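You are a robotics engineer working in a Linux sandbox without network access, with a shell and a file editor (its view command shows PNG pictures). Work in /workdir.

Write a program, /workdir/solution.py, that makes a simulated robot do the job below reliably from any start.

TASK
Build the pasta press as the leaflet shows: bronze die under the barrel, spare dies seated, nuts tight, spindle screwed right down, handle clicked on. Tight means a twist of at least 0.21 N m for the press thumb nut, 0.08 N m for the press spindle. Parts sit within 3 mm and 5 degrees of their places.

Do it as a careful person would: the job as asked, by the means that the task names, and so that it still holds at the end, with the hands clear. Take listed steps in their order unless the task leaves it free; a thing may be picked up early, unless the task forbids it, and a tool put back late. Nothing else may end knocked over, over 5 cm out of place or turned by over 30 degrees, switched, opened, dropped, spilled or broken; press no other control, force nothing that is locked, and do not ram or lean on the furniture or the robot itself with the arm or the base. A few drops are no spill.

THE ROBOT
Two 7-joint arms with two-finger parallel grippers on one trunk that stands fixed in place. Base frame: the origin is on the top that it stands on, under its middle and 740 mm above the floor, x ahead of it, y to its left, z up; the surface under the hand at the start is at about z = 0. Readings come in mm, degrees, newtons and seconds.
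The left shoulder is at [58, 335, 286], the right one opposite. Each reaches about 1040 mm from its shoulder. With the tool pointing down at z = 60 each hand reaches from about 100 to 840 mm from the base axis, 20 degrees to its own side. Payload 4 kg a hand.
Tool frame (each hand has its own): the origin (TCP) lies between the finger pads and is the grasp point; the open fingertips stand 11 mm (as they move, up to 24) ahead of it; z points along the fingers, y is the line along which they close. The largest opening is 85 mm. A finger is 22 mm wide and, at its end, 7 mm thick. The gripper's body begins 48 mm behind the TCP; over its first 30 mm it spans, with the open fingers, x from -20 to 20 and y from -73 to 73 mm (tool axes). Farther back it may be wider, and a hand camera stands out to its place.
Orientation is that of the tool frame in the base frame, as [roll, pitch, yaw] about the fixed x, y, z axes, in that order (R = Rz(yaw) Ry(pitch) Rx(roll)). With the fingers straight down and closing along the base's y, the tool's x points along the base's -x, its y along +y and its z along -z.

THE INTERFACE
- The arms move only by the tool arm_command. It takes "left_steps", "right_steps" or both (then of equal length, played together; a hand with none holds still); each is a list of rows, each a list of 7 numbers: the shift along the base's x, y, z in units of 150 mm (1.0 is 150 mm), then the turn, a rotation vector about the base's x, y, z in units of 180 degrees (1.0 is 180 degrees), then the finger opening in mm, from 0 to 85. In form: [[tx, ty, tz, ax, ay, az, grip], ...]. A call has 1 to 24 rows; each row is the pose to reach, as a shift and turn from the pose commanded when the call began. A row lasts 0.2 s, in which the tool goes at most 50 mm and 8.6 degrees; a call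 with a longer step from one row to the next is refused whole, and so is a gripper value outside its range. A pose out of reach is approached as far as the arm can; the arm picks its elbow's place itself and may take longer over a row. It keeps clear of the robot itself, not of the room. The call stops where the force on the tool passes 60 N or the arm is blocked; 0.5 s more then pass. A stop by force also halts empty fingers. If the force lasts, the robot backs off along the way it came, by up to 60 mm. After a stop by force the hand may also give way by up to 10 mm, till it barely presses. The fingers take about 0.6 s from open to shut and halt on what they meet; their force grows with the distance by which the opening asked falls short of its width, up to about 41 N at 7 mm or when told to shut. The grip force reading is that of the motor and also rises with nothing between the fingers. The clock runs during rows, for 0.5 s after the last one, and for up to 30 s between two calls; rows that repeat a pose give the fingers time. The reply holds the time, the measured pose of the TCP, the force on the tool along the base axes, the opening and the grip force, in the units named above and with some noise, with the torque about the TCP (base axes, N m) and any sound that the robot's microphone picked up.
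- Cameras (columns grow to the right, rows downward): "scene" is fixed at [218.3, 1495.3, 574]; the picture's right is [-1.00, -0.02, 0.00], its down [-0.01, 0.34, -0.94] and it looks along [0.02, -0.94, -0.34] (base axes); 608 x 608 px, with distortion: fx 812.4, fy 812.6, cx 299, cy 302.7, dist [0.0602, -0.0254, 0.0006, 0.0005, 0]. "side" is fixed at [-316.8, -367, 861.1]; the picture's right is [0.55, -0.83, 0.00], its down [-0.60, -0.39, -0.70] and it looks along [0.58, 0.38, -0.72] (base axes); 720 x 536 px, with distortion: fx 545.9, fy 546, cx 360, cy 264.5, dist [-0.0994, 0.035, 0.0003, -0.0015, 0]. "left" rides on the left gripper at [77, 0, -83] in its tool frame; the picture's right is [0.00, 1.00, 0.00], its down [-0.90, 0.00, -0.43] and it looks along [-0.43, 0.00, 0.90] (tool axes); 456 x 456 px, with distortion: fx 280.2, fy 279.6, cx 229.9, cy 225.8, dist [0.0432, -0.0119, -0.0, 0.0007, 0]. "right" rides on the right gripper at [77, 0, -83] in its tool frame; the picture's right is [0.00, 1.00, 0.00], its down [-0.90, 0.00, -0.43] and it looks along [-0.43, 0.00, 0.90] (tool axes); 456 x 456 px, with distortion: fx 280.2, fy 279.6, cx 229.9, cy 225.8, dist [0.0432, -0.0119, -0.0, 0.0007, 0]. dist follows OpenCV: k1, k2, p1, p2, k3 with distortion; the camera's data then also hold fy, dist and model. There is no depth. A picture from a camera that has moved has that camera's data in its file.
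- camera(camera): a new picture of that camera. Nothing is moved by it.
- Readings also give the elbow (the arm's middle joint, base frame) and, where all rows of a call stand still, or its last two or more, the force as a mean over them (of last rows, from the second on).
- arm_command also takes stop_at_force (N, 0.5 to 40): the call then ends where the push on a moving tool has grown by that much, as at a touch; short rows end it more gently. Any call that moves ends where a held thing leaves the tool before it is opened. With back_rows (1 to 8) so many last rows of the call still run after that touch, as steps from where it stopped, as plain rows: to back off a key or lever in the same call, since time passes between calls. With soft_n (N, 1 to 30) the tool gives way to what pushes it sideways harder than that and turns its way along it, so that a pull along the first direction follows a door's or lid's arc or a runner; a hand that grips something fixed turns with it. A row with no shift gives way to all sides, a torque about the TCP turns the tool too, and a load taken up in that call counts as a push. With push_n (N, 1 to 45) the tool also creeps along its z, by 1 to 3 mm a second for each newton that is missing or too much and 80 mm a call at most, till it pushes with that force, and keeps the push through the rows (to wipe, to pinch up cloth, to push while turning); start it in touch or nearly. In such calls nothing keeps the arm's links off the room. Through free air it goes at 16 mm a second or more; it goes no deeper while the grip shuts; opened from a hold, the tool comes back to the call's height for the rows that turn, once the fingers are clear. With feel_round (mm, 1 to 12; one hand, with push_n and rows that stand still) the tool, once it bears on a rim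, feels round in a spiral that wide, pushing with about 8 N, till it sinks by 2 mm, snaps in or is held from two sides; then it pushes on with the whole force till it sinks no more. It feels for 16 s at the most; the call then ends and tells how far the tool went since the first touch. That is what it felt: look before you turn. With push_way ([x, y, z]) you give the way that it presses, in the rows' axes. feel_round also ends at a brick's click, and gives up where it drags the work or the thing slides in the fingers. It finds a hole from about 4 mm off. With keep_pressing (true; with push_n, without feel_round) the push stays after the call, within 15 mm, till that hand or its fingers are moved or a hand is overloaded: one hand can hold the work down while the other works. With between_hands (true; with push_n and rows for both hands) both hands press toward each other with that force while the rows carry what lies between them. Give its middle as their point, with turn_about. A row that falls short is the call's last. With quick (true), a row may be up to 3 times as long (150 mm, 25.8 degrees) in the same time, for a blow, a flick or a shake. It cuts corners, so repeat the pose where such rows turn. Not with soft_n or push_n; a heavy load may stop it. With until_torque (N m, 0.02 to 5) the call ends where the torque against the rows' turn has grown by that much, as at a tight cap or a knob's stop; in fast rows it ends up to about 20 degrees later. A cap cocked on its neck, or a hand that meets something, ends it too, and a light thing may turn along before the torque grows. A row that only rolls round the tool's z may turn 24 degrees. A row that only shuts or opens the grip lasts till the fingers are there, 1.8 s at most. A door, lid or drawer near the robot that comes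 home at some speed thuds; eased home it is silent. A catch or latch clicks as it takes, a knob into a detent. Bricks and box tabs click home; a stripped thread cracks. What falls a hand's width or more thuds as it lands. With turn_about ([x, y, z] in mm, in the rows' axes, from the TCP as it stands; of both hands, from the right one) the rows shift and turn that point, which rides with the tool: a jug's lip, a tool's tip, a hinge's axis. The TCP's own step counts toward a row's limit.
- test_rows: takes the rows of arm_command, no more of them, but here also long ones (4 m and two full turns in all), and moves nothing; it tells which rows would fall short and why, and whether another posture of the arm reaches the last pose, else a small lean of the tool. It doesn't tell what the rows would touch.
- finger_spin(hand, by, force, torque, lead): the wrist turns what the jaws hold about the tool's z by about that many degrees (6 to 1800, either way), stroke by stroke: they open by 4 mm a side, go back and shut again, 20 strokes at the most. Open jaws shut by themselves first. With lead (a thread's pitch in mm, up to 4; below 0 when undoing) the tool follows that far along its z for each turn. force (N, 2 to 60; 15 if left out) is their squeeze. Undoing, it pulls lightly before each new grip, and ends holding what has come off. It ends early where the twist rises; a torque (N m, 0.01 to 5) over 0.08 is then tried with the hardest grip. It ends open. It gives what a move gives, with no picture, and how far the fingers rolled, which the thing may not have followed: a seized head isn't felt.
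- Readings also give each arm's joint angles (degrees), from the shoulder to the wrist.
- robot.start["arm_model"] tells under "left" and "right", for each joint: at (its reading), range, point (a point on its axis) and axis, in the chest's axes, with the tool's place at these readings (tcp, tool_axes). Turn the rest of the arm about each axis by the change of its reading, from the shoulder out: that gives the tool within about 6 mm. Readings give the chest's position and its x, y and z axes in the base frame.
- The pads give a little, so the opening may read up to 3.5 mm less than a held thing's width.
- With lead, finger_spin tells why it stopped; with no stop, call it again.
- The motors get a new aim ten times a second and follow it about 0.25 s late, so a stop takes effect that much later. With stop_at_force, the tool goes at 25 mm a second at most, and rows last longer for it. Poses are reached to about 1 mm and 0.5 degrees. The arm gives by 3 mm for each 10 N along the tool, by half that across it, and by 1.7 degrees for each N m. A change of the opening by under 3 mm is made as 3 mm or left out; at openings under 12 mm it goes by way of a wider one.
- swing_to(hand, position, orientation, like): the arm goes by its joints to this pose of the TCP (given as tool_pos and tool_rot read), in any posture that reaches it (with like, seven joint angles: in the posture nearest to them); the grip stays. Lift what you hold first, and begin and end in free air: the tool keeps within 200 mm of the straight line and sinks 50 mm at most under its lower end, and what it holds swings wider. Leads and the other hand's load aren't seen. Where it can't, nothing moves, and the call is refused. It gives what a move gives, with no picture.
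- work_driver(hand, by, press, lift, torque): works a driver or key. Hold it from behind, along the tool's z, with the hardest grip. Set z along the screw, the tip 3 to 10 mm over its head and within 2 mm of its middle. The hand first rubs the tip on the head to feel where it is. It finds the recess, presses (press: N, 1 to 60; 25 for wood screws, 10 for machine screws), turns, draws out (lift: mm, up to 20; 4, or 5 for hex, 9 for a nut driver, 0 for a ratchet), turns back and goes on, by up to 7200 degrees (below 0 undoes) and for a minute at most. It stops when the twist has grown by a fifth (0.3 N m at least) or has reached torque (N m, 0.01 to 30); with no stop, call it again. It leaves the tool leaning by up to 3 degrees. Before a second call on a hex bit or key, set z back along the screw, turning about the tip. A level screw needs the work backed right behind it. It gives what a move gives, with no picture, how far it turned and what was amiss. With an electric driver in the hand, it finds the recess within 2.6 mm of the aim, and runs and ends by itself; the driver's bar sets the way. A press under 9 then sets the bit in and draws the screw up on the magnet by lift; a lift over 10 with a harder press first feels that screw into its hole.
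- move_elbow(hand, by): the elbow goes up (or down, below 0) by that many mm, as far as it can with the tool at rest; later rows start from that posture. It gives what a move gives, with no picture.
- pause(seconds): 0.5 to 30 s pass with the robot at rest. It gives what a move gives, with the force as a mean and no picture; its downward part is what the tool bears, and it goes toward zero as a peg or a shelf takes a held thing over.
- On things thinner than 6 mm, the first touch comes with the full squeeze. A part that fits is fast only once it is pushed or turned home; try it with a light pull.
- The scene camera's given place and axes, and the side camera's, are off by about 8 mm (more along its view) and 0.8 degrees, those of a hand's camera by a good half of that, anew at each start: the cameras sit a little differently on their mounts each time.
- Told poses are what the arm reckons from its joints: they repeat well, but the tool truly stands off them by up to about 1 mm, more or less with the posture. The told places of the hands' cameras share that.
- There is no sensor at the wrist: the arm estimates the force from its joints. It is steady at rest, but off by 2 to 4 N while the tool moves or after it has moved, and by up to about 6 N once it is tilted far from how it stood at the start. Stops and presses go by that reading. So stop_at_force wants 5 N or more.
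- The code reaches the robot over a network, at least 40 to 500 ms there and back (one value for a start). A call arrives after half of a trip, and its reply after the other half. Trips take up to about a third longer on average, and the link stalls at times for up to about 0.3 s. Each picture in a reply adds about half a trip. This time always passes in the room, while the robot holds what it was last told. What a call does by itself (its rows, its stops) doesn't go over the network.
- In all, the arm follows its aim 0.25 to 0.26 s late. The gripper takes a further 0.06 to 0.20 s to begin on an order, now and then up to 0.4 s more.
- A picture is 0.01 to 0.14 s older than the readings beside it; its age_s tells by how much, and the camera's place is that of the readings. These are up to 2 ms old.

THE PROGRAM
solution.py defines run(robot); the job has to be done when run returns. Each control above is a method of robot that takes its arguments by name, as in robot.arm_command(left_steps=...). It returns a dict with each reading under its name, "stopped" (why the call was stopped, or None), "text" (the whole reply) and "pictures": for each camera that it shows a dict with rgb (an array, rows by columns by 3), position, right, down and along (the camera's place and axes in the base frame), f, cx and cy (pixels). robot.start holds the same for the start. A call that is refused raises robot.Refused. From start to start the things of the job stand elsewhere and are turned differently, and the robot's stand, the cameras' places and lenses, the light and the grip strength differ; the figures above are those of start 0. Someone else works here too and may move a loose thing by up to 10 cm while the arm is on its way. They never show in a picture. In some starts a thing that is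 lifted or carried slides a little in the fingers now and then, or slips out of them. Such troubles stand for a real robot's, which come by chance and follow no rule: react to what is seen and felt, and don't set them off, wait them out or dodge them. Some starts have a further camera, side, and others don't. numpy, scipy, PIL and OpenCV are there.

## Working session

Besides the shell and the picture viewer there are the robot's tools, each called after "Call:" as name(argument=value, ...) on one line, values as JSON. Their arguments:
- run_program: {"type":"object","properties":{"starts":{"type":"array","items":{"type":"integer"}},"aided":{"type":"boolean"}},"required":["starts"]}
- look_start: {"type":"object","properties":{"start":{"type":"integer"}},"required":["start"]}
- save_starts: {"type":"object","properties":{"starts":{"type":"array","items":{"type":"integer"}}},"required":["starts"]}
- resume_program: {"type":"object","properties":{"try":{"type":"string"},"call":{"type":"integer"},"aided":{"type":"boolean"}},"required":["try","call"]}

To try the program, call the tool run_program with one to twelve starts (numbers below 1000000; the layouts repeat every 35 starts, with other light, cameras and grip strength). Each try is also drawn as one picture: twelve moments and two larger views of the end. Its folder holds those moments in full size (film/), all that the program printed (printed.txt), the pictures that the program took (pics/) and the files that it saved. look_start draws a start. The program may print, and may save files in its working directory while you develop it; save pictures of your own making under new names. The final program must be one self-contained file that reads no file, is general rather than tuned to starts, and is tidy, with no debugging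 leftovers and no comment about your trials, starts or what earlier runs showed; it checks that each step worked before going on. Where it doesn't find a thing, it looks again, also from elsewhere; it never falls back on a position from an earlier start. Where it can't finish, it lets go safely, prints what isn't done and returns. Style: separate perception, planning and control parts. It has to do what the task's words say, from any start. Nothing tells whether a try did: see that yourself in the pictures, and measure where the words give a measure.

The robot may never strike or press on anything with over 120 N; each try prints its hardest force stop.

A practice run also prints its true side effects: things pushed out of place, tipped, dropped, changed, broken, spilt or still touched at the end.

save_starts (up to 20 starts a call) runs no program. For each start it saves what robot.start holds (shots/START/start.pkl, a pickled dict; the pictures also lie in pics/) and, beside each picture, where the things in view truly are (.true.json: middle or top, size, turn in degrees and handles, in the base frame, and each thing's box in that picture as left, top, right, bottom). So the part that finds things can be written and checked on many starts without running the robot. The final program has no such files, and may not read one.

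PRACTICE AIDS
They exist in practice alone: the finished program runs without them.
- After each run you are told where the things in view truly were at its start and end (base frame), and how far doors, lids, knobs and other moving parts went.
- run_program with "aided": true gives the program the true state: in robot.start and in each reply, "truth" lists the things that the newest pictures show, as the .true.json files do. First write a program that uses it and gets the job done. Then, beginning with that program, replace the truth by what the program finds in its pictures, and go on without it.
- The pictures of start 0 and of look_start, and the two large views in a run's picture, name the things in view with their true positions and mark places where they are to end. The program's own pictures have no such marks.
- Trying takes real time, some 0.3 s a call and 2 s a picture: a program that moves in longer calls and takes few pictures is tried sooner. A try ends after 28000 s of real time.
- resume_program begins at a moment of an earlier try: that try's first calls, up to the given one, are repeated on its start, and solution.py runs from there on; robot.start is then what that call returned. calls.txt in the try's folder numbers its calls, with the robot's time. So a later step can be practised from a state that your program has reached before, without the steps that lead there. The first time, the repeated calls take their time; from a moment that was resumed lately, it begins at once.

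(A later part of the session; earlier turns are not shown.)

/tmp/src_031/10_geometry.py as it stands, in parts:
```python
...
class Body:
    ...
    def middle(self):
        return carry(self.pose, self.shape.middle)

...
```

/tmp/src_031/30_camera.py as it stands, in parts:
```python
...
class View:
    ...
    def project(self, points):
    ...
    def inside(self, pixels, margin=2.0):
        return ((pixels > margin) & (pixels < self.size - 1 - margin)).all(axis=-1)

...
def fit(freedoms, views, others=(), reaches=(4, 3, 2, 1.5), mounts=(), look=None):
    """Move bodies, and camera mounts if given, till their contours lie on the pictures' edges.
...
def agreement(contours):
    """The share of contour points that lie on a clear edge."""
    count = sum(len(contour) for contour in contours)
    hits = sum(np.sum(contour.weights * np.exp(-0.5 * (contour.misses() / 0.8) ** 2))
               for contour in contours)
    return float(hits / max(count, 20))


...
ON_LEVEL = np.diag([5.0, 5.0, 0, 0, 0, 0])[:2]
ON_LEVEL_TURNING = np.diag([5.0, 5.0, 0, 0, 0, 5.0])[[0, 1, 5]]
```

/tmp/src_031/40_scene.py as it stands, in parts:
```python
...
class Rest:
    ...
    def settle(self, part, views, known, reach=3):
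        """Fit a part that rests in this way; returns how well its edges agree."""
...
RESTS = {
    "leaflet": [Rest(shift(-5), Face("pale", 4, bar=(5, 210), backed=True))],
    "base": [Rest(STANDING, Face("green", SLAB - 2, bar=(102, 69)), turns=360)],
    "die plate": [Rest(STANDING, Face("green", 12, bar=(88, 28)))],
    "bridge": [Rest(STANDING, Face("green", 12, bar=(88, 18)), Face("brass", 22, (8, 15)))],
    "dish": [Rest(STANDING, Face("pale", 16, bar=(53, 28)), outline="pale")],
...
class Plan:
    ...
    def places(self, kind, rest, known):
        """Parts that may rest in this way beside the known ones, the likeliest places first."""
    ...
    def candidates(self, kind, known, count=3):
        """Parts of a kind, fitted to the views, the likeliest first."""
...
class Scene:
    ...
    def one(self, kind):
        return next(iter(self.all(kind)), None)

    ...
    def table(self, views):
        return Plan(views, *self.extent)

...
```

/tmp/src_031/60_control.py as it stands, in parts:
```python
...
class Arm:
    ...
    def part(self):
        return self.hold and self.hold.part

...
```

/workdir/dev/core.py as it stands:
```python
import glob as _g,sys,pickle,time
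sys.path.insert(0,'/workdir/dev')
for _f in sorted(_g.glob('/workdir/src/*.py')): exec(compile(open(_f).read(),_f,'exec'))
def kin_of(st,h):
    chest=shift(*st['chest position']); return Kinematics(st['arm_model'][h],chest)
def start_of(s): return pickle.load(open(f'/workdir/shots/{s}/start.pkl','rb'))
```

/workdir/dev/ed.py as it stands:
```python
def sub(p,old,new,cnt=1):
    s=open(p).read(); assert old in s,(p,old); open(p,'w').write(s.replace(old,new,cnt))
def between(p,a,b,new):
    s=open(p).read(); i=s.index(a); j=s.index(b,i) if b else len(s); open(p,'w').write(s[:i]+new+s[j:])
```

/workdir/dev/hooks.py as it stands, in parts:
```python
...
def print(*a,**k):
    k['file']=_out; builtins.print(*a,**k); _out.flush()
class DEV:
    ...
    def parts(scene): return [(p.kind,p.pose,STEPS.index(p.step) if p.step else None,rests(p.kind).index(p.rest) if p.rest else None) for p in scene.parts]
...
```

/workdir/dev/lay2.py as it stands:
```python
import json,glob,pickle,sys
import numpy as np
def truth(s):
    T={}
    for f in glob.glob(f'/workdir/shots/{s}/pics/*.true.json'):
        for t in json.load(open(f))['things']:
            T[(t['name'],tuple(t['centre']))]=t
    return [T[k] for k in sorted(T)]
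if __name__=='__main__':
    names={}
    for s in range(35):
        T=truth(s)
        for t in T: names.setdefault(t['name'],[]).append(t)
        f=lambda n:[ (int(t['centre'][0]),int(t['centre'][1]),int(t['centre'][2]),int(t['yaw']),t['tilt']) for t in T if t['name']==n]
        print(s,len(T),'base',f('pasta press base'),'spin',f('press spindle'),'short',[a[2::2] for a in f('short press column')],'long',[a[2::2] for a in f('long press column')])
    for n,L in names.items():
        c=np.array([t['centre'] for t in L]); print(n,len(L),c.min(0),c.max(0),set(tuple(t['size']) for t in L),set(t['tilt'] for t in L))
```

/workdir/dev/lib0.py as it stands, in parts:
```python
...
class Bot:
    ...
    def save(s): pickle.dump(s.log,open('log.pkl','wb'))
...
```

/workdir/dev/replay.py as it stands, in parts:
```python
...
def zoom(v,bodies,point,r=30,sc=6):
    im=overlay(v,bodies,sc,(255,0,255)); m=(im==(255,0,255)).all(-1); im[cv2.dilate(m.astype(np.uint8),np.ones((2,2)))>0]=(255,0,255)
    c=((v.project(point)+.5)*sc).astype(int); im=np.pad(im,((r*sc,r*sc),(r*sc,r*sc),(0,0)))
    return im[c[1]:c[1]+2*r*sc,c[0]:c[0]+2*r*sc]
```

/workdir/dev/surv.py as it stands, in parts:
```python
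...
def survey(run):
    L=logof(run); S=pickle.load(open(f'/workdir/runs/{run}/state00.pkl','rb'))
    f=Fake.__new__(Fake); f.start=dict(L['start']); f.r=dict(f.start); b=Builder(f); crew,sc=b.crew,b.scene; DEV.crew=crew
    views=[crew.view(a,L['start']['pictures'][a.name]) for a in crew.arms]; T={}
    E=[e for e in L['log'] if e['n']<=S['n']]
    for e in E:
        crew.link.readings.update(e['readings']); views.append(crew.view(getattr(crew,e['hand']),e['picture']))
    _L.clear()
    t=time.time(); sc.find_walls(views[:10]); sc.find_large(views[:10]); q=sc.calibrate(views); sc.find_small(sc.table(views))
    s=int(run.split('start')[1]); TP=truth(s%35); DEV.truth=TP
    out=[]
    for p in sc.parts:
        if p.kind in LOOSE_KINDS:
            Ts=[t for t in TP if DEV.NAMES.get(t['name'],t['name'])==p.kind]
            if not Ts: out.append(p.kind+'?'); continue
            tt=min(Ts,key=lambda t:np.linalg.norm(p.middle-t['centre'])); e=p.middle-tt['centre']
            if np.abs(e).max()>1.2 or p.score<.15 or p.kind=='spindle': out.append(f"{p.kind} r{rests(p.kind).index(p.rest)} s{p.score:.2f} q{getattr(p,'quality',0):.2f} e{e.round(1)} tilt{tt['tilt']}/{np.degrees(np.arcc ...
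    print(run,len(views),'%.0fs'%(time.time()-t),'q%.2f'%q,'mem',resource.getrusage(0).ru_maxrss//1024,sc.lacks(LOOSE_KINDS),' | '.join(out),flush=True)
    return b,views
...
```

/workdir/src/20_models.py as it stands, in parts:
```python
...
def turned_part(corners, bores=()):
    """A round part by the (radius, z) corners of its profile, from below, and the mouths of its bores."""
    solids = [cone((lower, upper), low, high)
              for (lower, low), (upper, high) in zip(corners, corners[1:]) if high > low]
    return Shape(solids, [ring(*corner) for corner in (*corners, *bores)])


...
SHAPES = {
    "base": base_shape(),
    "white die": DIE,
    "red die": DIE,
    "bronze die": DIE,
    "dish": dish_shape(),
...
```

```bash
cd /workdir && sed -i "s/'q%.2f'%q,//" dev/surv.py && time python3 dev/surv.py 028_start59 028_start61 028_start62 028_start63 028_start64 028_start65 028_start66 028_start67 028_start68 028_start69 031_start107 031_start108 031_start109 031_start110 031_start111 031_start112 031_start113 2>&1 | cut -c1-260
```

```text
028_start59 18 38s mem 201 [] handle? | red die r0 s0.47 q0.71 e[-0.8 -1.2 -0.5] tilt0/0 | spindle r0 s0.23 q0.44 e[-0.9 -0.2  0. ] tilt84/84
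028_start61 18 45s mem 201 [] handle? | red die r0 s0.51 q0.72 e[-0.4 -1.3 -0.5] tilt0/0 | bronze die r0 s0.49 q0.78 e[-1.4 -0.9 -0.5] tilt0/0 | piston r0 s0.40 q0.68 e[-1.5 -0.9 -0.5] tilt0/0 | white die r0 s0.67 q0.76 e[-1.  -1.5 -0.5] tilt0/0 | spindle r0 s
028_start62 18 34s mem 206 [] bridge r0 s0.50 q0.00 e[0.5 1.3 0. ] tilt0/0 | handle? | bronze die r0 s0.40 q0.60 e[ 0.8  1.7 -0.5] tilt0/0 | spindle r0 s0.27 q0.47 e[1.2 1.3 0. ] tilt84/84 | nut r0 s0.69 q0.87 e[ 0.8  1.5 -0.5] tilt0/0
028_start63 18 36s mem 204 [] handle? | bronze die r0 s0.44 q0.65 e[-1.1 -1.6 -0.5] tilt0/0 | white die r0 s0.56 q0.64 e[-1.3 -1.2 -0.5] tilt0/0 | spindle r0 s0.29 q0.44 e[-0.3 -0.4  0. ] tilt84/84
028_start64 18 31s mem 206 [] bridge r0 s0.45 q0.00 e[-0.3  1.2  0. ] tilt0/0 | handle? | barrel r0 s0.39 q0.69 e[-1.   1.5  0. ] tilt0/0 | spindle r0 s0.33 q0.59 e[-0.8 -0.6  0. ] tilt84/84
028_start65 18 35s mem 207 [] handle? | red die r0 s0.42 q0.61 e[-0.4 -1.3 -0.5] tilt0/0 | long column r1 s0.32 q0.56 e[-0.3  1.6  0. ] tilt0/0 | long column r1 s0.29 q0.57 e[-0.9  1.7  0. ] tilt0/0 | piston r0 s0.31 q0.54 e[-0.4  1.2 -0.5] tilt0/0 | barrel r0
028_start66 18 33s mem 206 [] die plate r0 s0.59 q0.00 e[-1.5 -0.3  0. ] tilt0/0 | dish r0 s0.37 q0.64 e[-1.2 -0.1  0. ] tilt0/0 | handle? | red die r0 s0.35 q0.64 e[-1.4  0.2 -0.5] tilt0/0 | bronze die r0 s0.11 q0.28 e[ 6.4  4.9 -0.5] tilt0/0 | piston r0 s0.3
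028_start67 18 31s mem 205 [] handle? | barrel r0 s0.47 q0.70 e[-1.3  0.5  0. ] tilt0/0 | spindle r0 s0.31 q0.54 e[-0.4  0.5 -0. ] tilt84/84 | nut r0 s0.65 q0.85 e[ 0.1  1.3 -0.5] tilt0/0
028_start68 18 33s mem 205 [] handle? | piston r0 s0.33 q0.61 e[-1.3 -0.9 -0.5] tilt0/0 | spindle r0 s0.29 q0.48 e[-0.2 -1.4  0. ] tilt84/84
028_start69 18 37s mem 205 [] handle? | spindle r0 s0.20 q0.43 e[-0.1 -0.6  0. ] tilt84/84
031_start107 18 40s mem 284 [] handle? | red die r0 s0.37 q0.57 e[ 1.3 -1.1 -0.5] tilt0/0 | long column r1 s0.38 q0.61 e[ 2.1 -0.9  0. ] tilt0/0 | long column r1 s0.32 q0.59 e[ 1.7 -0.7  0. ] tilt0/0 | bronze die r0 s0.41 q0.68 e[ 1.3  1.  -0.5] tilt0/0 | spin
031_start108 18 36s mem 295 [] handle? | spindle r0 s0.24 q0.43 e[-0.5  1.   0. ] tilt84/84
031_start109 18 43s mem 249 [] handle? | spindle r1 s0.32 q0.50 e[-0.2  0.5 -0.3] tilt93/93
031_start110 18 55s mem 260 [] handle? | red die r0 s0.53 q0.73 e[-0.3 -1.7 -0.5] tilt0/0 | white die r0 s0.70 q0.79 e[-0.3 -1.4 -0.5] tilt0/0 | spindle r0 s0.25 q0.42 e[-0.   0.2  0. ] tilt84/84 | short column r2 s0.54 q0.78 e[ 0.1 -1.2  0. ] tilt90/90 | nut 
031_start111 18 42s mem 250 [] dish r0 s0.38 q0.64 e[-1.3 -0.2  0. ] tilt0/0 | handle? | piston r0 s0.30 q0.61 e[-1.5  0.6 -0.5] tilt0/0 | spindle r0 s0.20 q0.40 e[-3.5  1.5  0. ] tilt84/84
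031_start112 18 40s mem 253 [] handle? | spindle r1 s0.35 q0.50 e[-0.8  0.1  0.8] tilt92/93 | short column r0 s0.51 q0.60 e[-1.3  0.6  0. ] tilt0/0
031_start113 18 37s mem 253 [] handle? | red die r0 s0.47 q0.71 e[-1.4  1.8 -0.5] tilt0/0 | long column r1 s0.33 q0.62 e[-0.3  1.2  0. ] tilt0/0 | spindle r0 s0.39 q0.65 e[0.5 1.8 0. ] tilt84/84
real	5m33.779s
user	10m34.292s
sys	0m11.056s
```

```bash
cd /workdir && cat dev/logs.py | head -20; cat > dev/t37.py <<'EOF'
exec(open('/workdir/dev/surv.py').read().split("if __name__")[0])
b,views=survey('028_start66'); sc=b.scene; p=sc.one('bronze die'); sc.parts.remove(p)
T=[t for t in DEV.truth if 'bronze' in t['name']][0]; print(T['centre'])
new=SHAPES['bronze die']
for sh in (turned_part([(20,0),(20,15)]),new):
    SHAPES['bronze die']=sh
    print([(q.middle.round(1),round(q.score,2)) for q in itertools.islice(sc.table(views).places('bronze die',RESTS['bronze die'][0],sc.parts),3)])
    print([(q.middle.round(1),round(q.score,2),round(q.quality,2)) for q in sc.table(views).candidates('bronze die',sc.parts)])
ims=[zoom(v,[p],p.middle,30,4) for v in views if v.inside(v.project(p.middle))]
while len(ims)%5: ims.append(ims[0]*0)
Image.fromarray(np.vstack([np.hstack(ims[i:i+5]) for i in range(0,len(ims),5)])).save('/workdir/view/a.png')
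EOF
python3 dev/t37.py | cut -c1-300
```

```text
exec(open('/workdir/dev/core.py').read())
from PIL import Image
from lay2 import truth
import glob
NAMES={'pasta press base':'base','catch dish':'dish','short press column':'short column','long press column':'long column','press barrel':'barrel','press piston':'piston','press bridge':'bridge','press thumb nut':'nut','press spindle':'spindle','press handle':'handle'}
def load(path):
    L=pickle.load(open(path+'/log.pkl','rb')); mounts={h:Mount(L['start']['pictures'][h]) for h in('left','right')}; views=[]
    def mk(h,pic,r,tag):
        o='left' if h=='right' else 'right'; P=lambda h:pose_from_reading(r[h+'_tool_pos'],r[h+'_tool_rot'])
        rob=[Body(hand(r[h+'_finger_gap']).fingers,P(h)),TRUNK,Body(hand(r[o+'_finger_gap']).whole,P(o))]+kin_of(L['start'],h).bodies(np.array(r[h+'_joint angles']))[:2]+kin_of(L['start'],o).bodies(np.array(r[o+'_joint angles']))
        v=View(pic,mounts[h],rob); v.tag=tag; v.side=h; v.r=r; views.append(v)
    for h in mounts: mk(h,L['start']['pictures'][h],L['start'],'start')
    for e in L['log']: mk(e['hand'],e['picture'],e['readings'],e['tag'])
    return views,mounts,L
def true_parts(s):
    out=[]
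    for t in truth(s):
        k=NAMES.get(t['name'],t['name']); sh=SHAPES[k]
        P=planar(*t['centre'],t['yaw'])
        if t['tilt']>20: P=P@turn(X*t['tilt'])
028_start66 18 38s mem 232 [] die plate r0 s0.59 q0.00 e[-1.5 -0.3  0. ] tilt0/0 | dish r0 s0.37 q0.64 e[-1.2 -0.1  0. ] tilt0/0 | handle? | red die r0 s0.35 q0.64 e[-1.4  0.2 -0.5] tilt0/0 | bronze die r0 s0.11 q0.28 e[ 6.4  4.9 -0.5] tilt0/0 | piston r0 s0.37 q0.65 e[-1.8  0.3 -0.5] tilt0/0 | spin
[85.0, -90.0, 8.0]
[(array([ 92. , -86. ,   7.5]), np.float64(0.41))]
[(array([ 90.6, -85.7,   7.5]), np.float64(0.12), 0.29)]
[(array([ 92. , -86. ,   7.5]), np.float64(0.41))]
[(array([ 91.4, -85.1,   7.5]), np.float64(0.11), 0.28)]
```

View /workdir/view/a.png

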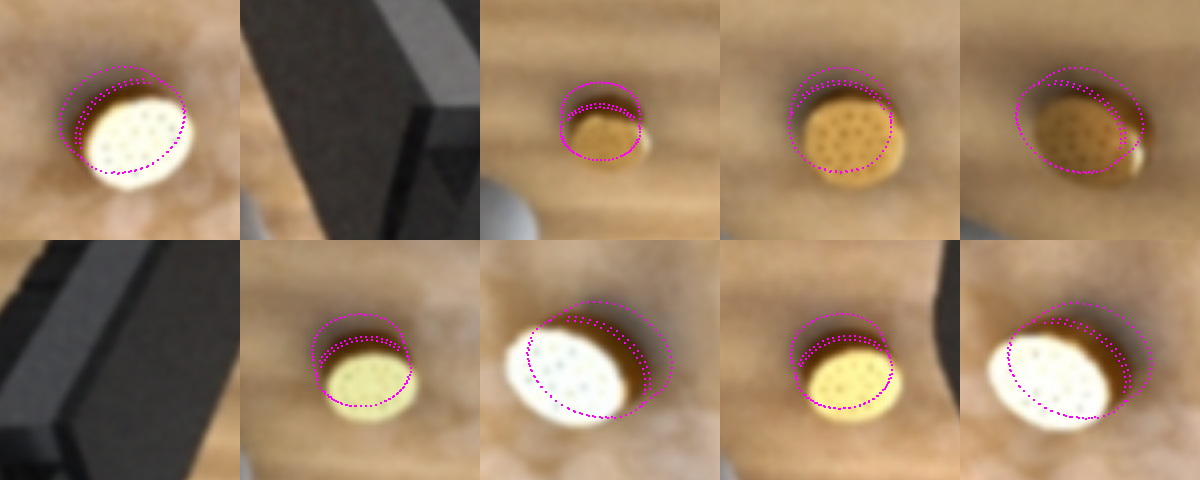

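```bash
cd /workdir && grep -n -A8 "STEP bronze" runs/028_start66/printed.txt | cut -c1-200; python3 - <<'EOF'
exec(open('/workdir/dev/ed.py').read())
between('/workdir/src/40_scene.py','    def settle(self, part, views, known, reach=3):','def gap_to','''    def settle(self, part, views, known, reach=3):
        """Fit a part that rests in this way; returns how well its edges agree."""
        freedom = {part: ON_LEVEL_TURNING if self.faces[0].bar else ON_LEVEL}
        if self.outline:
            fit(freedom, views, known, (2 * reach, reach), look=self.outline)
        if abs(self.pose[2, 2]) < 0.5:
            fit(freedom, views, known, (1.5 * reach, reach))
        quality, pose = agreement(fit(freedom, views, known, (reach, 2, 1.5))), part.pose
        if quality < 0.45:
            fit(freedom, views, known, (3 * reach, 2 * reach))
            wider = agreement(fit(freedom, views, known, (reach, 2, 1.5)))
            if wider > quality + 0.15:
                return wider
        part.pose = pose
        return quality


''')
EOF
time python3 dev/t37.py | cut -c1-300
```

```text
028_start66 18 41s mem 232 [] die plate r0 s0.59 q0.00 e[-1.5 -0.3  0. ] tilt0/0 | dish r0 s0.37 q0.64 e[-1.2 -0.1  0. ] tilt0/0 | handle? | red die r0 s0.35 q0.64 e[-1.4  0.2 -0.5] tilt0/0 | bronze die r0 s0.32 q0.78 e[-1.4 -0.1 -0.5] tilt0/0 | piston r0 s0.37 q0.65 e[-1.8  0.3 -0.5] tilt0/0 | spin
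[85.0, -90.0, 8.0]
[(array([ 92. , -86. ,   7.5]), np.float64(0.41))]
[(array([ 83.5, -90.3,   7.5]), np.float64(0.3), 0.73)]
[(array([ 92. , -86. ,   7.5]), np.float64(0.41))]
[(array([ 83.6, -90.1,   7.5]), np.float64(0.32), 0.78)]
real	0m45.149s
user	0m45.125s
sys	0m1.447s
```

```bash
cd /workdir && cat dev/anew.py; cat dev/insp.py | head -40
```

```text
exec(open('/workdir/dev/replay.py').read())
def hyp(run,n0,kind,cnt=4):
    V=[at(run,n)[2] for n in range(n0,n0+cnt)]; b=at(run,n0)[0]; sc=b.scene
    part=min(sc.all(kind),key=lambda p:np.linalg.norm(V[0].project(p.middle)-228)); sc.parts.remove(part)
    xs,ys=part.middle[:2,None]+[-150,150]
    C=[c for floor in FLOORS for c in Plan(V,xs,ys,floor,True).candidates(kind,sc.parts,1)]
    print(run,n0,kind,DEV.error(part))
    for c in sorted(C,key=lambda p:-p.score)[:4]:
        K=fit({c:ON_LEVEL*.01},V,sc.parts,(1.5,)); N=sum(map(len,K)); a=agreement(K)
        print('   rest',rests(kind).index(c.rest),'z',round(c.points[:,2].min()),'score %.2f q %.2f N %d'%(c.score,a,N),'ev',[round(N*(a-h)) for h in(.1,.2,.3)])
if __name__=='__main__':
  for a in sys.argv[1:]:
    p=a.split(':'); hyp(p[0],int(p[1]),p[2].replace('_',' '))
# collects the close inspections of runs: (run, picture numbers, index of the part)
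exec(open('/workdir/dev/replay.py').read())
out=[]
for run in sys.argv[2:]:
    L=logof(run)['log']; S=pickle.load(open(sorted(glob.glob(f'/workdir/runs/{run}/state*.pkl'))[0],'rb')); groups=[]
    key=lambda e:tuple(round(float(p[1][:3,3].sum()),3) for p in e['parts'])
    for e in L:
        if e['n']<=S['n'] or e['held'] is not None: groups.append(None); continue
        p=e['picture']; eye=np.array(p['position']); ray=unit(np.array(p['along'])-0.25*np.array(p['down'])); t=-eye[2]/ray[2]; tg=eye+t*ray
        d=[np.linalg.norm(carry(q[1],SHAPES[q[0]].middle)[:2]-tg[:2]) for q in e['parts']]; i=int(np.argmin(d))
        ok=d[i]<4 and min(abs(t-a) for a in(230,290,360))<5
        g=groups[-1] if groups else None
        if ok and g and g['key']==key(e) and g['i']==i: g['ns'].append(e['n'])
        elif ok: groups.append(dict(key=key(e),i=i,ns=[e['n']],kind=e['parts'][i][0]))
    for g in groups:
        if g and len(g['ns'])>1: out.append((run,g['ns'],g['i'],g['kind']))
    _L.clear(); print(run,sum(o[0]==run for o in out),flush=True)
pickle.dump(out,open(sys.argv[1],'wb'))
```

```bash
cd /workdir && grep -l "insp.pkl" dev/*.py; cat $(grep -l "insp.pkl" dev/*.py | tail -1)
```

```text
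dev/t27.py
# replays find_anew on all logged inspections
exec(open('/workdir/dev/replay.py').read())
import io,contextlib,itertools as it
I=pickle.load(open('/workdir/dev/insp.pkl','rb'))
def case(k):
    run,ns,i,kind=I[k]
    if run not in _L: _L.clear()
    A=[at(run,n) for n in ns]; V=[a[2] for a in A]; b=A[0][0]; sc=b.scene; part=sc.parts[i]
    E=[e for e in logof(run)['log'] if e['n'] in ns]
    T=[t for e in E for t in e['truth'] if DEV.NAMES.get(t['name'],t['name'])==kind]
    T=[t for t in T if not any(p is not part and p.kind==kind and np.linalg.norm(p.middle-t['centre'])<8 for p in sc.parts)]
    t=min(T,key=lambda t:np.linalg.norm(part.middle-t['centre'])) if T else None
    if t and np.linalg.norm(part.middle-t['centre'])>160: t=None
    return sc,part,V,t
def tilt(p): return np.degrees(np.arccos(np.clip(p.pose[2,2],-1,1)))
def feat(p,V,sc,t):
    o=[q for q in sc.parts if q is not p]; C=fit({p:0*ON_LEVEL},V,o,(1.5,)); n=sum(map(len,C)); a=agreement(C)
    e='e%.0f'%np.linalg.norm(p.middle-t['centre']) if t else 'FALSE'
    return f"{e} r{rests(p.kind).index(p.rest)} low{p.points[:,2].min():.0f} t{tilt(p):.0f} n{n} a{a:.2f} ev{n*(a-.2):.0f} p{presence(p,V,o) or 0:.2f}"
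def one(k):
    sc,part,V,t=case(k); t0=time.time(); inc=feat(part,V,sc,t); before=list(sc.parts); m=part.middle
    with contextlib.redirect_stdout(io.StringIO()): sc.find_anew(part,V)
    new=[p for p in sc.parts if p not in before or p is part]
    print(k,I[k][0][2:].replace('_start','/'),I[k][1][0],I[k][3],m.round().astype(int),('T%s t%s'%(np.array(t['centre'],int),t['tilt'])) if t else '-','| in',inc,'| out',feat(new[0],V,sc,t) if new else 'none','%.0fs'%(time.time()-t0),flush=True)
if __name__=='__main__':
    ks=[int(a) for a in sys.argv[1:]]
    if not ks:
        seen=[]
        for k,(run,ns,i,kind) in enumerate(I):
            if run not in _L: _L.clear()
            e=[e for e in logof(run)['log'] if e['n']==ns[0]][0]; p=e['parts'][i][1]
            if not any(r==run and kk==kind and alike(p,q,6,20) for r,kk,q in seen): ks.append(k); seen.append((run,kind,p))
        _L.clear(); print(len(ks),*ks,file=open('/workdir/dev/ks.txt','w'))
    from multiprocessing import Pool
    with Pool(2) as P: P.map(one,ks,4)
```

```bash
cd /workdir && cat dev/ks.txt; time timeout 570 python3 dev/t27.py $(cut -d' ' -f2- dev/ks.txt) > /tmp/t27_new.txt 2>&1; wc -l /tmp/t27_new.txt
```

```text
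93 0 1 2 3 4 5 6 7 8 9 10 11 12 13 14 15 16 17 18 19 20 21 22 23 24 25 26 27 33 36 37 38 39 40 43 44 51 52 53 54 55 56 57 58 59 62 65 69 72 84 121 127 128 129 130 131 133 134 135 137 138 143 144 145 146 147 148 149 150 151 152 153 154 155 156 157 159 162 165 168 169 170 171 172 173 174 175 176 177 178 179 182 185
33 /tmp/t27_new.txt
real	0m21.175s
user	0m21.251s
sys	0m0.133s
```

```bash
cd /workdir && tail -12 /tmp/t27_new.txt; cat dev/core.py; grep -n "def error" -A12 dev/hooks.py
```

```text
The above exception was the direct cause of the following exception:

Traceback (most recent call last):
  File "/workdir/dev/t27.py", line 35, in <module>
    with Pool(2) as P: P.map(one,ks,4)
                       ~~~~~^^^^^^^^^^
FileNotFoundError: [Errno 2] No such file or directory: '/workdir/runs/025_start0/log.pkl'
import glob as _g,sys,pickle,time
sys.path.insert(0,'/workdir/dev')
for _f in sorted(_g.glob('/workdir/src/*.py')): exec(compile(open(_f).read(),_f,'exec'))
def kin_of(st,h):
    chest=shift(*st['chest position']); return Kinematics(st['arm_model'][h],chest)
def start_of(s): return pickle.load(open(f'/workdir/shots/{s}/start.pkl','rb'))
18:    def error(part):
19-        T=[t for t in DEV.truth if DEV.NAMES.get(t['name'],t['name'])==part.kind]
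20-        if not T: return ''
21-        t=min(T,key=lambda t:np.linalg.norm(part.middle-t['centre']))
22-        s='err'+str(np.round(part.middle-t['centre'],1))
23-        if part.kind in BARS+('base',): s+=' yaw%.1f'%(wrap(2*(yaw_of(part.pose)-t['yaw']))/2)
24-        if t['tilt']: s+=' tilt%s'%t['tilt']
25-        return s
26-    @staticmethod
27-    def draw(v,bodies,scale=2):
28-        im=cv2.resize(v.image.clip(0,255).astype(np.uint8),None,fx=scale,fy=scale,interpolation=cv2.INTER_CUBIC)
29-        bodies=list(bodies)+[p for p in DEV.crew.scene.all('base') if len(bodies)>1 and p not in bodies]
30-        for b in bodies:
```

```bash
cd /workdir && python3 dev/insp.py dev/insp.pkl 031_start107 031_start108 031_start109 031_start110 031_start111 031_start112 031_start113 031_start59 024_start0 | tr '\n' ' ' && time timeout 560 python3 dev/t27.py 2>&1 | cut -c1-190
```

```text
031_start107 4 031_start108 7 031_start109 0 031_start110 0 031_start111 0 031_start112 1 031_start113 0 031_start59 6 024_start0 2 0 1/107 29 red die [ 360 -248    8] T[ 359 -248    8] t0 | in e1 r0 low0 t0 n443 a0.51 ev138 p0.99 | out e1 r0 low0 t0 n446 a0.61 ev183 p1.00 10s
4 1/108 25 red die [ 102 -246    8] T[ 103 -246    8] t0 | in e1 r0 low0 t0 n482 a0.56 ev176 p1.00 | out e1 r0 low0 t0 n482 a0.60 ev191 p1.00 11s
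1 1/107 38 red die [ 361 -260    8] T[ 360 -261    8] t0 | in e2 r0 low0 t0 n437 a0.57 ev160 p1.00 | out e1 r0 low0 t0 n439 a0.60 ev175 p1.00 10s
5 1/108 29 short column [ 309 -197   24] - | in FALSE r2 low15 t90 n319 a0.10 ev-33 p0.34 | out none 31s
2 1/107 72 die plate [217 232   6] T[216 232   6] t0 | in e1 r0 low0 t0 n832 a0.58 ev313 p0.87 | out e1 r1 low-0 t0 n875 a0.66 ev398 p0.87 23s
6 1/108 58 short column [446 -35  41] T[446 -35  41] t0 | in e0 r1 low10 t0 n375 a0.53 ev123 p0.42 | out e1 r0 low9 t0 n378 a0.62 ev158 p0.44 17s
7 1/108 71 die plate [314 494   6] T[314 495   6] t0 | in e1 r0 low0 t0 n915 a0.74 ev498 p0.84 | out e1 r1 low-0 t0 n914 a0.79 ev537 p0.84 25s
3 1/107 120 spindle [ 407 -437   16] T[ 406 -434   15] t92 | in e3 r1 low0 t93 n562 a0.41 ev117 p0.72 | out e1 r1 low1 t91 n585 a0.45 ev148 p0.78 45s
8 1/108 84 bronze die [281 -30   8] T[283 -30   8] t0 | in e2 r0 low0 t0 n424 a0.50 ev126 p0.92 | out e2 r0 low0 t0 n425 a0.55 ev149 p0.95 11s
12 1/59 21 white die [ 127 -181    8] T[ 128 -181    8] t0 | in e1 r0 low0 t0 n455 a0.60 ev183 p1.00 | out e1 r0 low0 t0 n457 a0.63 ev195 p1.00 8s
9 1/108 98 barrel [234 310  32] T[235 310  32] t0 | in e1 r0 low0 t0 n856 a0.65 ev388 p0.64 | out e1 r2 low-0 t0 n857 a0.67 ev399 p0.64 18s
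13 1/59 52 red die [235  31  24] T[246  24  28] t0 | in e14 r0 low16 t0 n480 a0.18 ev-9 p0.62 | out e1 r0 low20 t1 n481 a0.63 ev205 p1.00 27s
10 1/108 119 long column [ 460 -158   60] T[ 460 -158   60] t0 | in e0 r1 low10 t0 n482 a0.50 ev143 p0.59 | out e0 r1 low10 t0 n482 a0.53 ev157 p0.59 12s
11 1/112 21 white die [  27 -112    8] T[  28 -112    8] t0 | in e2 r0 low0 t0 n422 a0.63 ev183 p1.00 | out e1 r0 low0 t0 n424 a0.65 ev189 p1.00 9s
14 1/59 66 dish [505 410  12] T[505 411  12] t0 | in e1 r1 low-0 t180 n344 a0.78 ev201 p1.00 | out e1 r1 low-0 t0 n592 a0.71 ev302 p1.00 22s
17 1/59 131 bridge [ 95 163  11] T[ 95 164  11] t0 | in e1 r0 low0 t0 n928 a0.48 ev263 p0.64 | out e0 r0 low0 t0 n928 a0.50 ev274 p0.63 18s
15 1/59 89 die plate [319 353   6] T[319 353   6] t0 | in e0 r0 low0 t0 n830 a0.62 ev346 p0.84 | out e0 r1 low-0 t0 n828 a0.64 ev364 p0.84 14s
18 4/0 22 nut [320  78   8] T[320  79   8] t180 | in e1 r1 low0 t180 n489 a0.55 ev170 p0.94 | out e1 r1 low0 t180 n489 a0.56 ev176 p0.94 14s
19 4/0 31 nut [320  58   8] T[319  57   8] t0 | in e2 r0 low-0 t0 n299 a0.28 ev25 p0.86 | out e1 r0 low0 t0 n299 a0.72 ev157 p0.96 17s
real	3m4.938s
user	5m41.804s
sys	0m0.755s
```

```bash
cd /workdir && python3 dev/build.py final && python3 dev/lint.py; cat src/60_control.py src/65_crew.py src/90_run.py; sed -n 1,30p solution.py; wc solution.py
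```

```text
never used ['_']
undefined ['refusal', 'trouble']


# ======================================================================================
# Control: the arms
# ======================================================================================

class Trouble(Exception):
    """A step that did not work out."""


class Refusal(Trouble):
    """A call that the robot refused."""


def pose_from_reading(position, angles):
    pose = shift(*position)
    pose[:3, :3] = Rotation.from_euler("xyz", angles, degrees=True).as_matrix()
    return pose


OVERTRAVEL = 7.0     # beyond an expected touch, so that the arm's give builds up a clear force


def floats(values):
    return [float(value) for value in values]


class Link:
    """The robot, with its newest readings and the number of things that were heard to snap on."""

    def __init__(self, robot):
        self.robot = robot
        self.readings = dict(robot.start)
        self.snaps = 0

    def call(self, control, **arguments):
        try:
            reply = getattr(self.robot, control)(**arguments)
        except self.robot.Refused as refusal:
            raise Refusal(f"{control} was refused: {refusal}") from refusal
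        self.readings.update(reply)
        heard = " ".join(line for line in reply["text"].splitlines() if line.startswith("heard"))
        self.snaps += ("snap" in heard or "click" in heard) - ("pop" in heard)
        return reply


class Arm:
    """One arm: its readings, its commanded pose (`aim`) and the moves that it can make."""

    def __init__(self, link, name):
        self.link, self.name = link, name
        start = link.robot.start
        chest = shift(*start["chest position"])
        chest[:3, :3] = Rotation.from_matrix(np.array(start["chest axes"]).T).as_matrix()
        self.kinematics = Kinematics(start["arm_model"][name], chest)
        self.aim = self.pose
        self.opening = min(85.0, self.gap)
        self.mount = Mount(start["pictures"][name])
        self.camera = inverse(self.pose) @ View(start["pictures"][name], self.mount, []).told
        self.home = None        # the posture in which it rests
        self.lift = 0.0         # how far its hand is then lifted from hanging down
        self.reach = None       # the way straight down that the hand is on
        self.grasp = None       # the grip that the fingers are set for
        self.hold = None        # what they hold, and how
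        self.source = None      # the reach by which they took it, and its pose there

    @property
    def part(self):
        return self.hold and self.hold.part

    def reading(self, name):
        return np.array(self.link.readings[f"{self.name}_{name}"], float)

    @property
    def pose(self):
        return pose_from_reading(self.reading("tool_pos"), self.reading("tool_rot"))

    @property
    def joints(self):
        return self.reading("joint angles")

    @property
    def gap(self):
        return float(self.reading("finger_gap"))

    @property
    def holding(self):
        """Whether the fingers are shut on something as wide as their grip."""
        return self.opening == 0 and max(0.8, self.grasp.width - 5) < self.gap < self.grasp.width + 4

    def bodies(self, joints=None):
        """The foot, the limbs and the hand, now or in another posture."""
        tool = self.pose if joints is None else self.kinematics.forward(joints)[0][0]
        return self.kinematics.bodies(self.joints if joints is None else joints) + \
            [Body(hand(self.gap).whole, tool)]

    def rows(self, poses):
        return [floats([*(pose[:3, 3] - self.aim[:3, 3]) / 150,
                        *turn_of(pose @ inverse(self.aim)) / 180, self.opening]) for pose in poses]

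    def check_hold(self):
        if self.hold and not self.holding:
            raise Trouble(f"the {self.part.kind} has slipped out of the fingers")

    def run(self, poses, **options):
        """Go through poses, a row each; the last reply tells whether that was stopped."""
        for first in range(0, len(poses), 24):
            batch = poses[first:first + 24]
            reply = self.link.call("arm_command", **{f"{self.name}_steps": self.rows(batch)}, **options)
            self.aim = batch[-1]
            if reply["stopped"] or "push_n" in options or not alike(self.aim, self.pose, 8, 3):
                self.aim = self.pose
            self.check_hold()
            if reply["stopped"]:
                break
        return reply

    def move(self, goal, step=30.0, **options):
        return self.run(straight(self.aim, goal, step, 7.5), **options)

    def roll(self, angle):
        """Roll about the tool's z."""
        self.run(straight(self.aim, self.aim @ turn(Z * angle), angle=22))

    def settle(self, goal, within=0.3):
        """Go to a pose and make up for what the arm stands off it."""
        self.move(goal, step=15)
        for _ in range(3):
            pose = self.pose
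            if alike(goal, pose, within, within / 2):
                return
            self.move(goal @ inverse(pose) @ self.aim)
        if not alike(goal, self.pose, 2, 2):
            raise Trouble(f"the {self.name} hand doesn't get to its pose")

    def lower(self, depths, back=Z):
        """Go straight down, a row for each depth; tells whether something was met on the way.

        The force reading wanders, so a stop well before the end counts only if it comes again.
        """
        poses, last = [moved(self.aim, -back * depth) for depth in depths], np.inf
        while self.run(poses, stop_at_force=6)["stopped"]:
            left = [back @ (self.pose - pose)[:3, 3] for pose in poses]
            if left[-1] < OVERTRAVEL + 3 or left[-1] > last - 2:
                return True
            print("    early stop", round(left[-1], 1))  # dev
            poses, last = [pose for pose, ahead in zip(poses, left) if ahead > 0.5], left[-1]
        return False

    def push(self, force, rows=8, **options):
        self.run([self.aim] * rows, push_n=force, push_way=[0, 0, -1], **options)

    def spin(self, angle, fastening):
        """One stroke of screwing: how far the fingers rolled, and whether the torque was reached."""
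        reply = self.link.call("finger_spin", hand=self.name, by=float(angle),
                               torque=fastening.torque, lead=fastening.pitch * float(np.sign(angle)))
        self.aim = self.pose
        return abs(reply["fingers rolled"]), "torque asked" in (reply["stopped"] or "")

    def grip(self, opening):
        self.opening = float(np.clip(opening, 0, 85))
        return self.run([self.aim])

    def swing(self, joints, goal=None, splits=2):
        """Go by the joints to a posture, in parts if need be; False if the arm refuses to."""
        goal = self.kinematics.forward(joints)[0][0] if goal is None else goal
        with warnings.catch_warnings():
            warnings.filterwarnings("ignore", "Gimbal lock")
            angles = Rotation.from_matrix(goal[:3, :3]).as_euler("xyz", degrees=True)
        try:
            reply = self.link.call("swing_to", hand=self.name, position=floats(goal[:3, 3]),
                                   orientation=floats(angles), like=floats(joints))
        except Refusal:
            return splits > 0 and self.swing((self.joints + joints) / 2, None, splits - 1) and \
                self.swing(joints, goal, splits - 1)
        self.aim = goal if distance(goal, self.pose) < 3 else self.pose
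        self.check_hold()
        if reply["stopped"]:
            raise Trouble(f"the {self.name} arm was stopped on its way: {reply['stopped']}")
        return True


class Crew:
    """Both arms, and their ways through the scene.  One works while the other rests."""

    def __init__(self, robot, scene):
        self.link, self.scene = Link(robot), scene
        self.arms = self.left, self.right = Arm(self.link, "left"), Arm(self.link, "right")
        self.working = set(self.arms)

    def other(self, arm):
        return self.left if arm is self.right else self.right

    def view(self, arm, picture):
        robot = [Body(hand(arm.gap).fingers, arm.pose), TRUNK]
        return View(picture, arm.mount, robot + arm.bodies()[:2] + self.other(arm).bodies())

    def look(self, arm):
        self.link.call("pause", seconds=0.5)
        view = self.view(arm, self.link.call("camera", camera=arm.name)["pictures"][arm.name])
        if arm.part:
            arm.part.pose = arm.pose @ arm.hold.pose
        DEV.snap(self, arm, view)  # dev
        return view

    def obstacles(self, arm, without=(), other_joints=None):
        robot = [body.points for body in (TRUNK, *self.other(arm).bodies(other_joints))]
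        return Obstacles(self.scene, np.concatenate(robot), arm.bodies()[0].points, (*without, arm.part))

    def router(self, arm):
        load = (arm.part.shape, arm.hold.pose) if arm.part else None
        return Router(arm.kinematics, self.obstacles(arm), arm.gap, load)

    def engage(self, arm):
        if self.other(arm) in self.working and not self.other(arm).hold:
            self.rest(self.other(arm))
        self.working.add(arm)

    def swing(self, arm, router, posture, goal):
        """Swing to a posture; where the arm refuses a route, try another."""
        for attempt in range(4):
            way = next(itertools.islice(router.routes(arm.joints, posture), attempt, None), None)
            if not way:
                break
            if all(arm.swing(joints) for joints in way[:-1]) and arm.swing(posture, goal):
                return True
        return False

    def reacher(self, arm, part):
        return Reacher(arm.kinematics, self.obstacles(arm, [part], self.other(arm).home), part.kind)

    def hover(self, arm, reach):
        self.engage(arm)
        if not self.swing(arm, self.router(arm), reach.posture, reach.top):
            raise Trouble(f"the {arm.name} arm finds no way")
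        arm.reach = reach
        if reach.top is not reach.hover and arm.move(reach.hover, step=15)["stopped"]:
            raise Trouble(f"the {arm.name} hand was stopped")

    def withdraw(self, arm):
        """Go straight back to where the hand's reach began."""
        if arm.reach:
            back = arm.reach.back * (arm.reach.back @ (arm.reach.top - arm.aim)[:3, 3])
            stopped = arm.move(moved(arm.aim, back), step=12)["stopped"]
            if stopped:
                raise Trouble(f"the {arm.name} hand was stopped on its way back: {stopped}")
            arm.reach = None

    def travel(self, arm, goals, room):
        """Swing to the first of the tool poses that has room and a clear way, if there is one."""
        router = self.router(arm)
        return any(self.swing(arm, router, posture, goals[index])
                   for index, posture in itertools.islice(router.stances(goals, room), 4))

    def rest(self, arm):
        """Tuck an arm in beside its own foot, as far outward as the room allows."""
        side = 1 if arm is self.left else -1
        shoulder, hanging = shift(*arm.kinematics.shoulder[:2]), tool_pose(-355 * Z, 0)
        poses = [shoulder @ planar(0, 0, 685, side * angle) @ shift(out) @ turn(-Y * lift) @ hanging
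                 for lift in (arm.lift, 0) for out in (230, 300) for angle in range(60, -21, -10)]
        if not self.travel(arm, poses, room=20.0):
            raise Trouble(f"the {arm.name} arm finds no way to its rest")
        arm.home = arm.joints
        self.working.discard(arm)

    def make_room(self, parts):
        """Lift the resting hands that hang near parts; whether there were any."""
        def near(arm, part):
            return np.linalg.norm(arm.kinematics.forward(arm.home)[0][0, :2, 3] - part.middle[:2]) < 250

        arms = [arm for arm in self.arms if not arm.lift and any(near(arm, part) for part in parts)]
        for arm in arms:
            arm.lift = 75.0
            self.rest(arm)
        return bool(arms)


def run(robot):
    builder = Builder(robot)
    try:
        builder.build()
    except Exception as error:      # whatever stops the job, the hands still have to be freed
        print(f"Stopped: {error}")
    builder.finish()
"""Builds the pasta press with a two-armed robot, in the order of the leaflet.

Perception fits models of the kit's parts to the pictures of the hand cameras.  Planning chooses
the arm, the grip and a clear way for each transfer.  Control moves the arms, checks each step by
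sight, touch and sound, and looks again where a part has been moved or lost.
"""

import copy
import functools
import itertools
import warnings

import cv2
import numpy as np
from scipy import ndimage, spatial
from scipy.spatial.transform import Rotation


# ======================================================================================
# Geometry.  Lengths are in mm, angles in degrees, poses are 4 x 4 matrices.
# ======================================================================================

X, Y, Z = np.eye(3)


def shift(x=0.0, y=0.0, z=0.0):
    pose = np.eye(4)
    pose[:3, 3] = x, y, z
    return pose

  2600  14319 120877 solution.py
```

```bash
cd /workdir && cp solution.py /tmp/solution_032.py && rm -rf /tmp/src_032 && cp -r src /tmp/src_032 && mkdir -p dev/snap && cp solution.py dev/snap/solution_032.py && grep -c "DEV\|# dev" solution.py
```

```text
0
```

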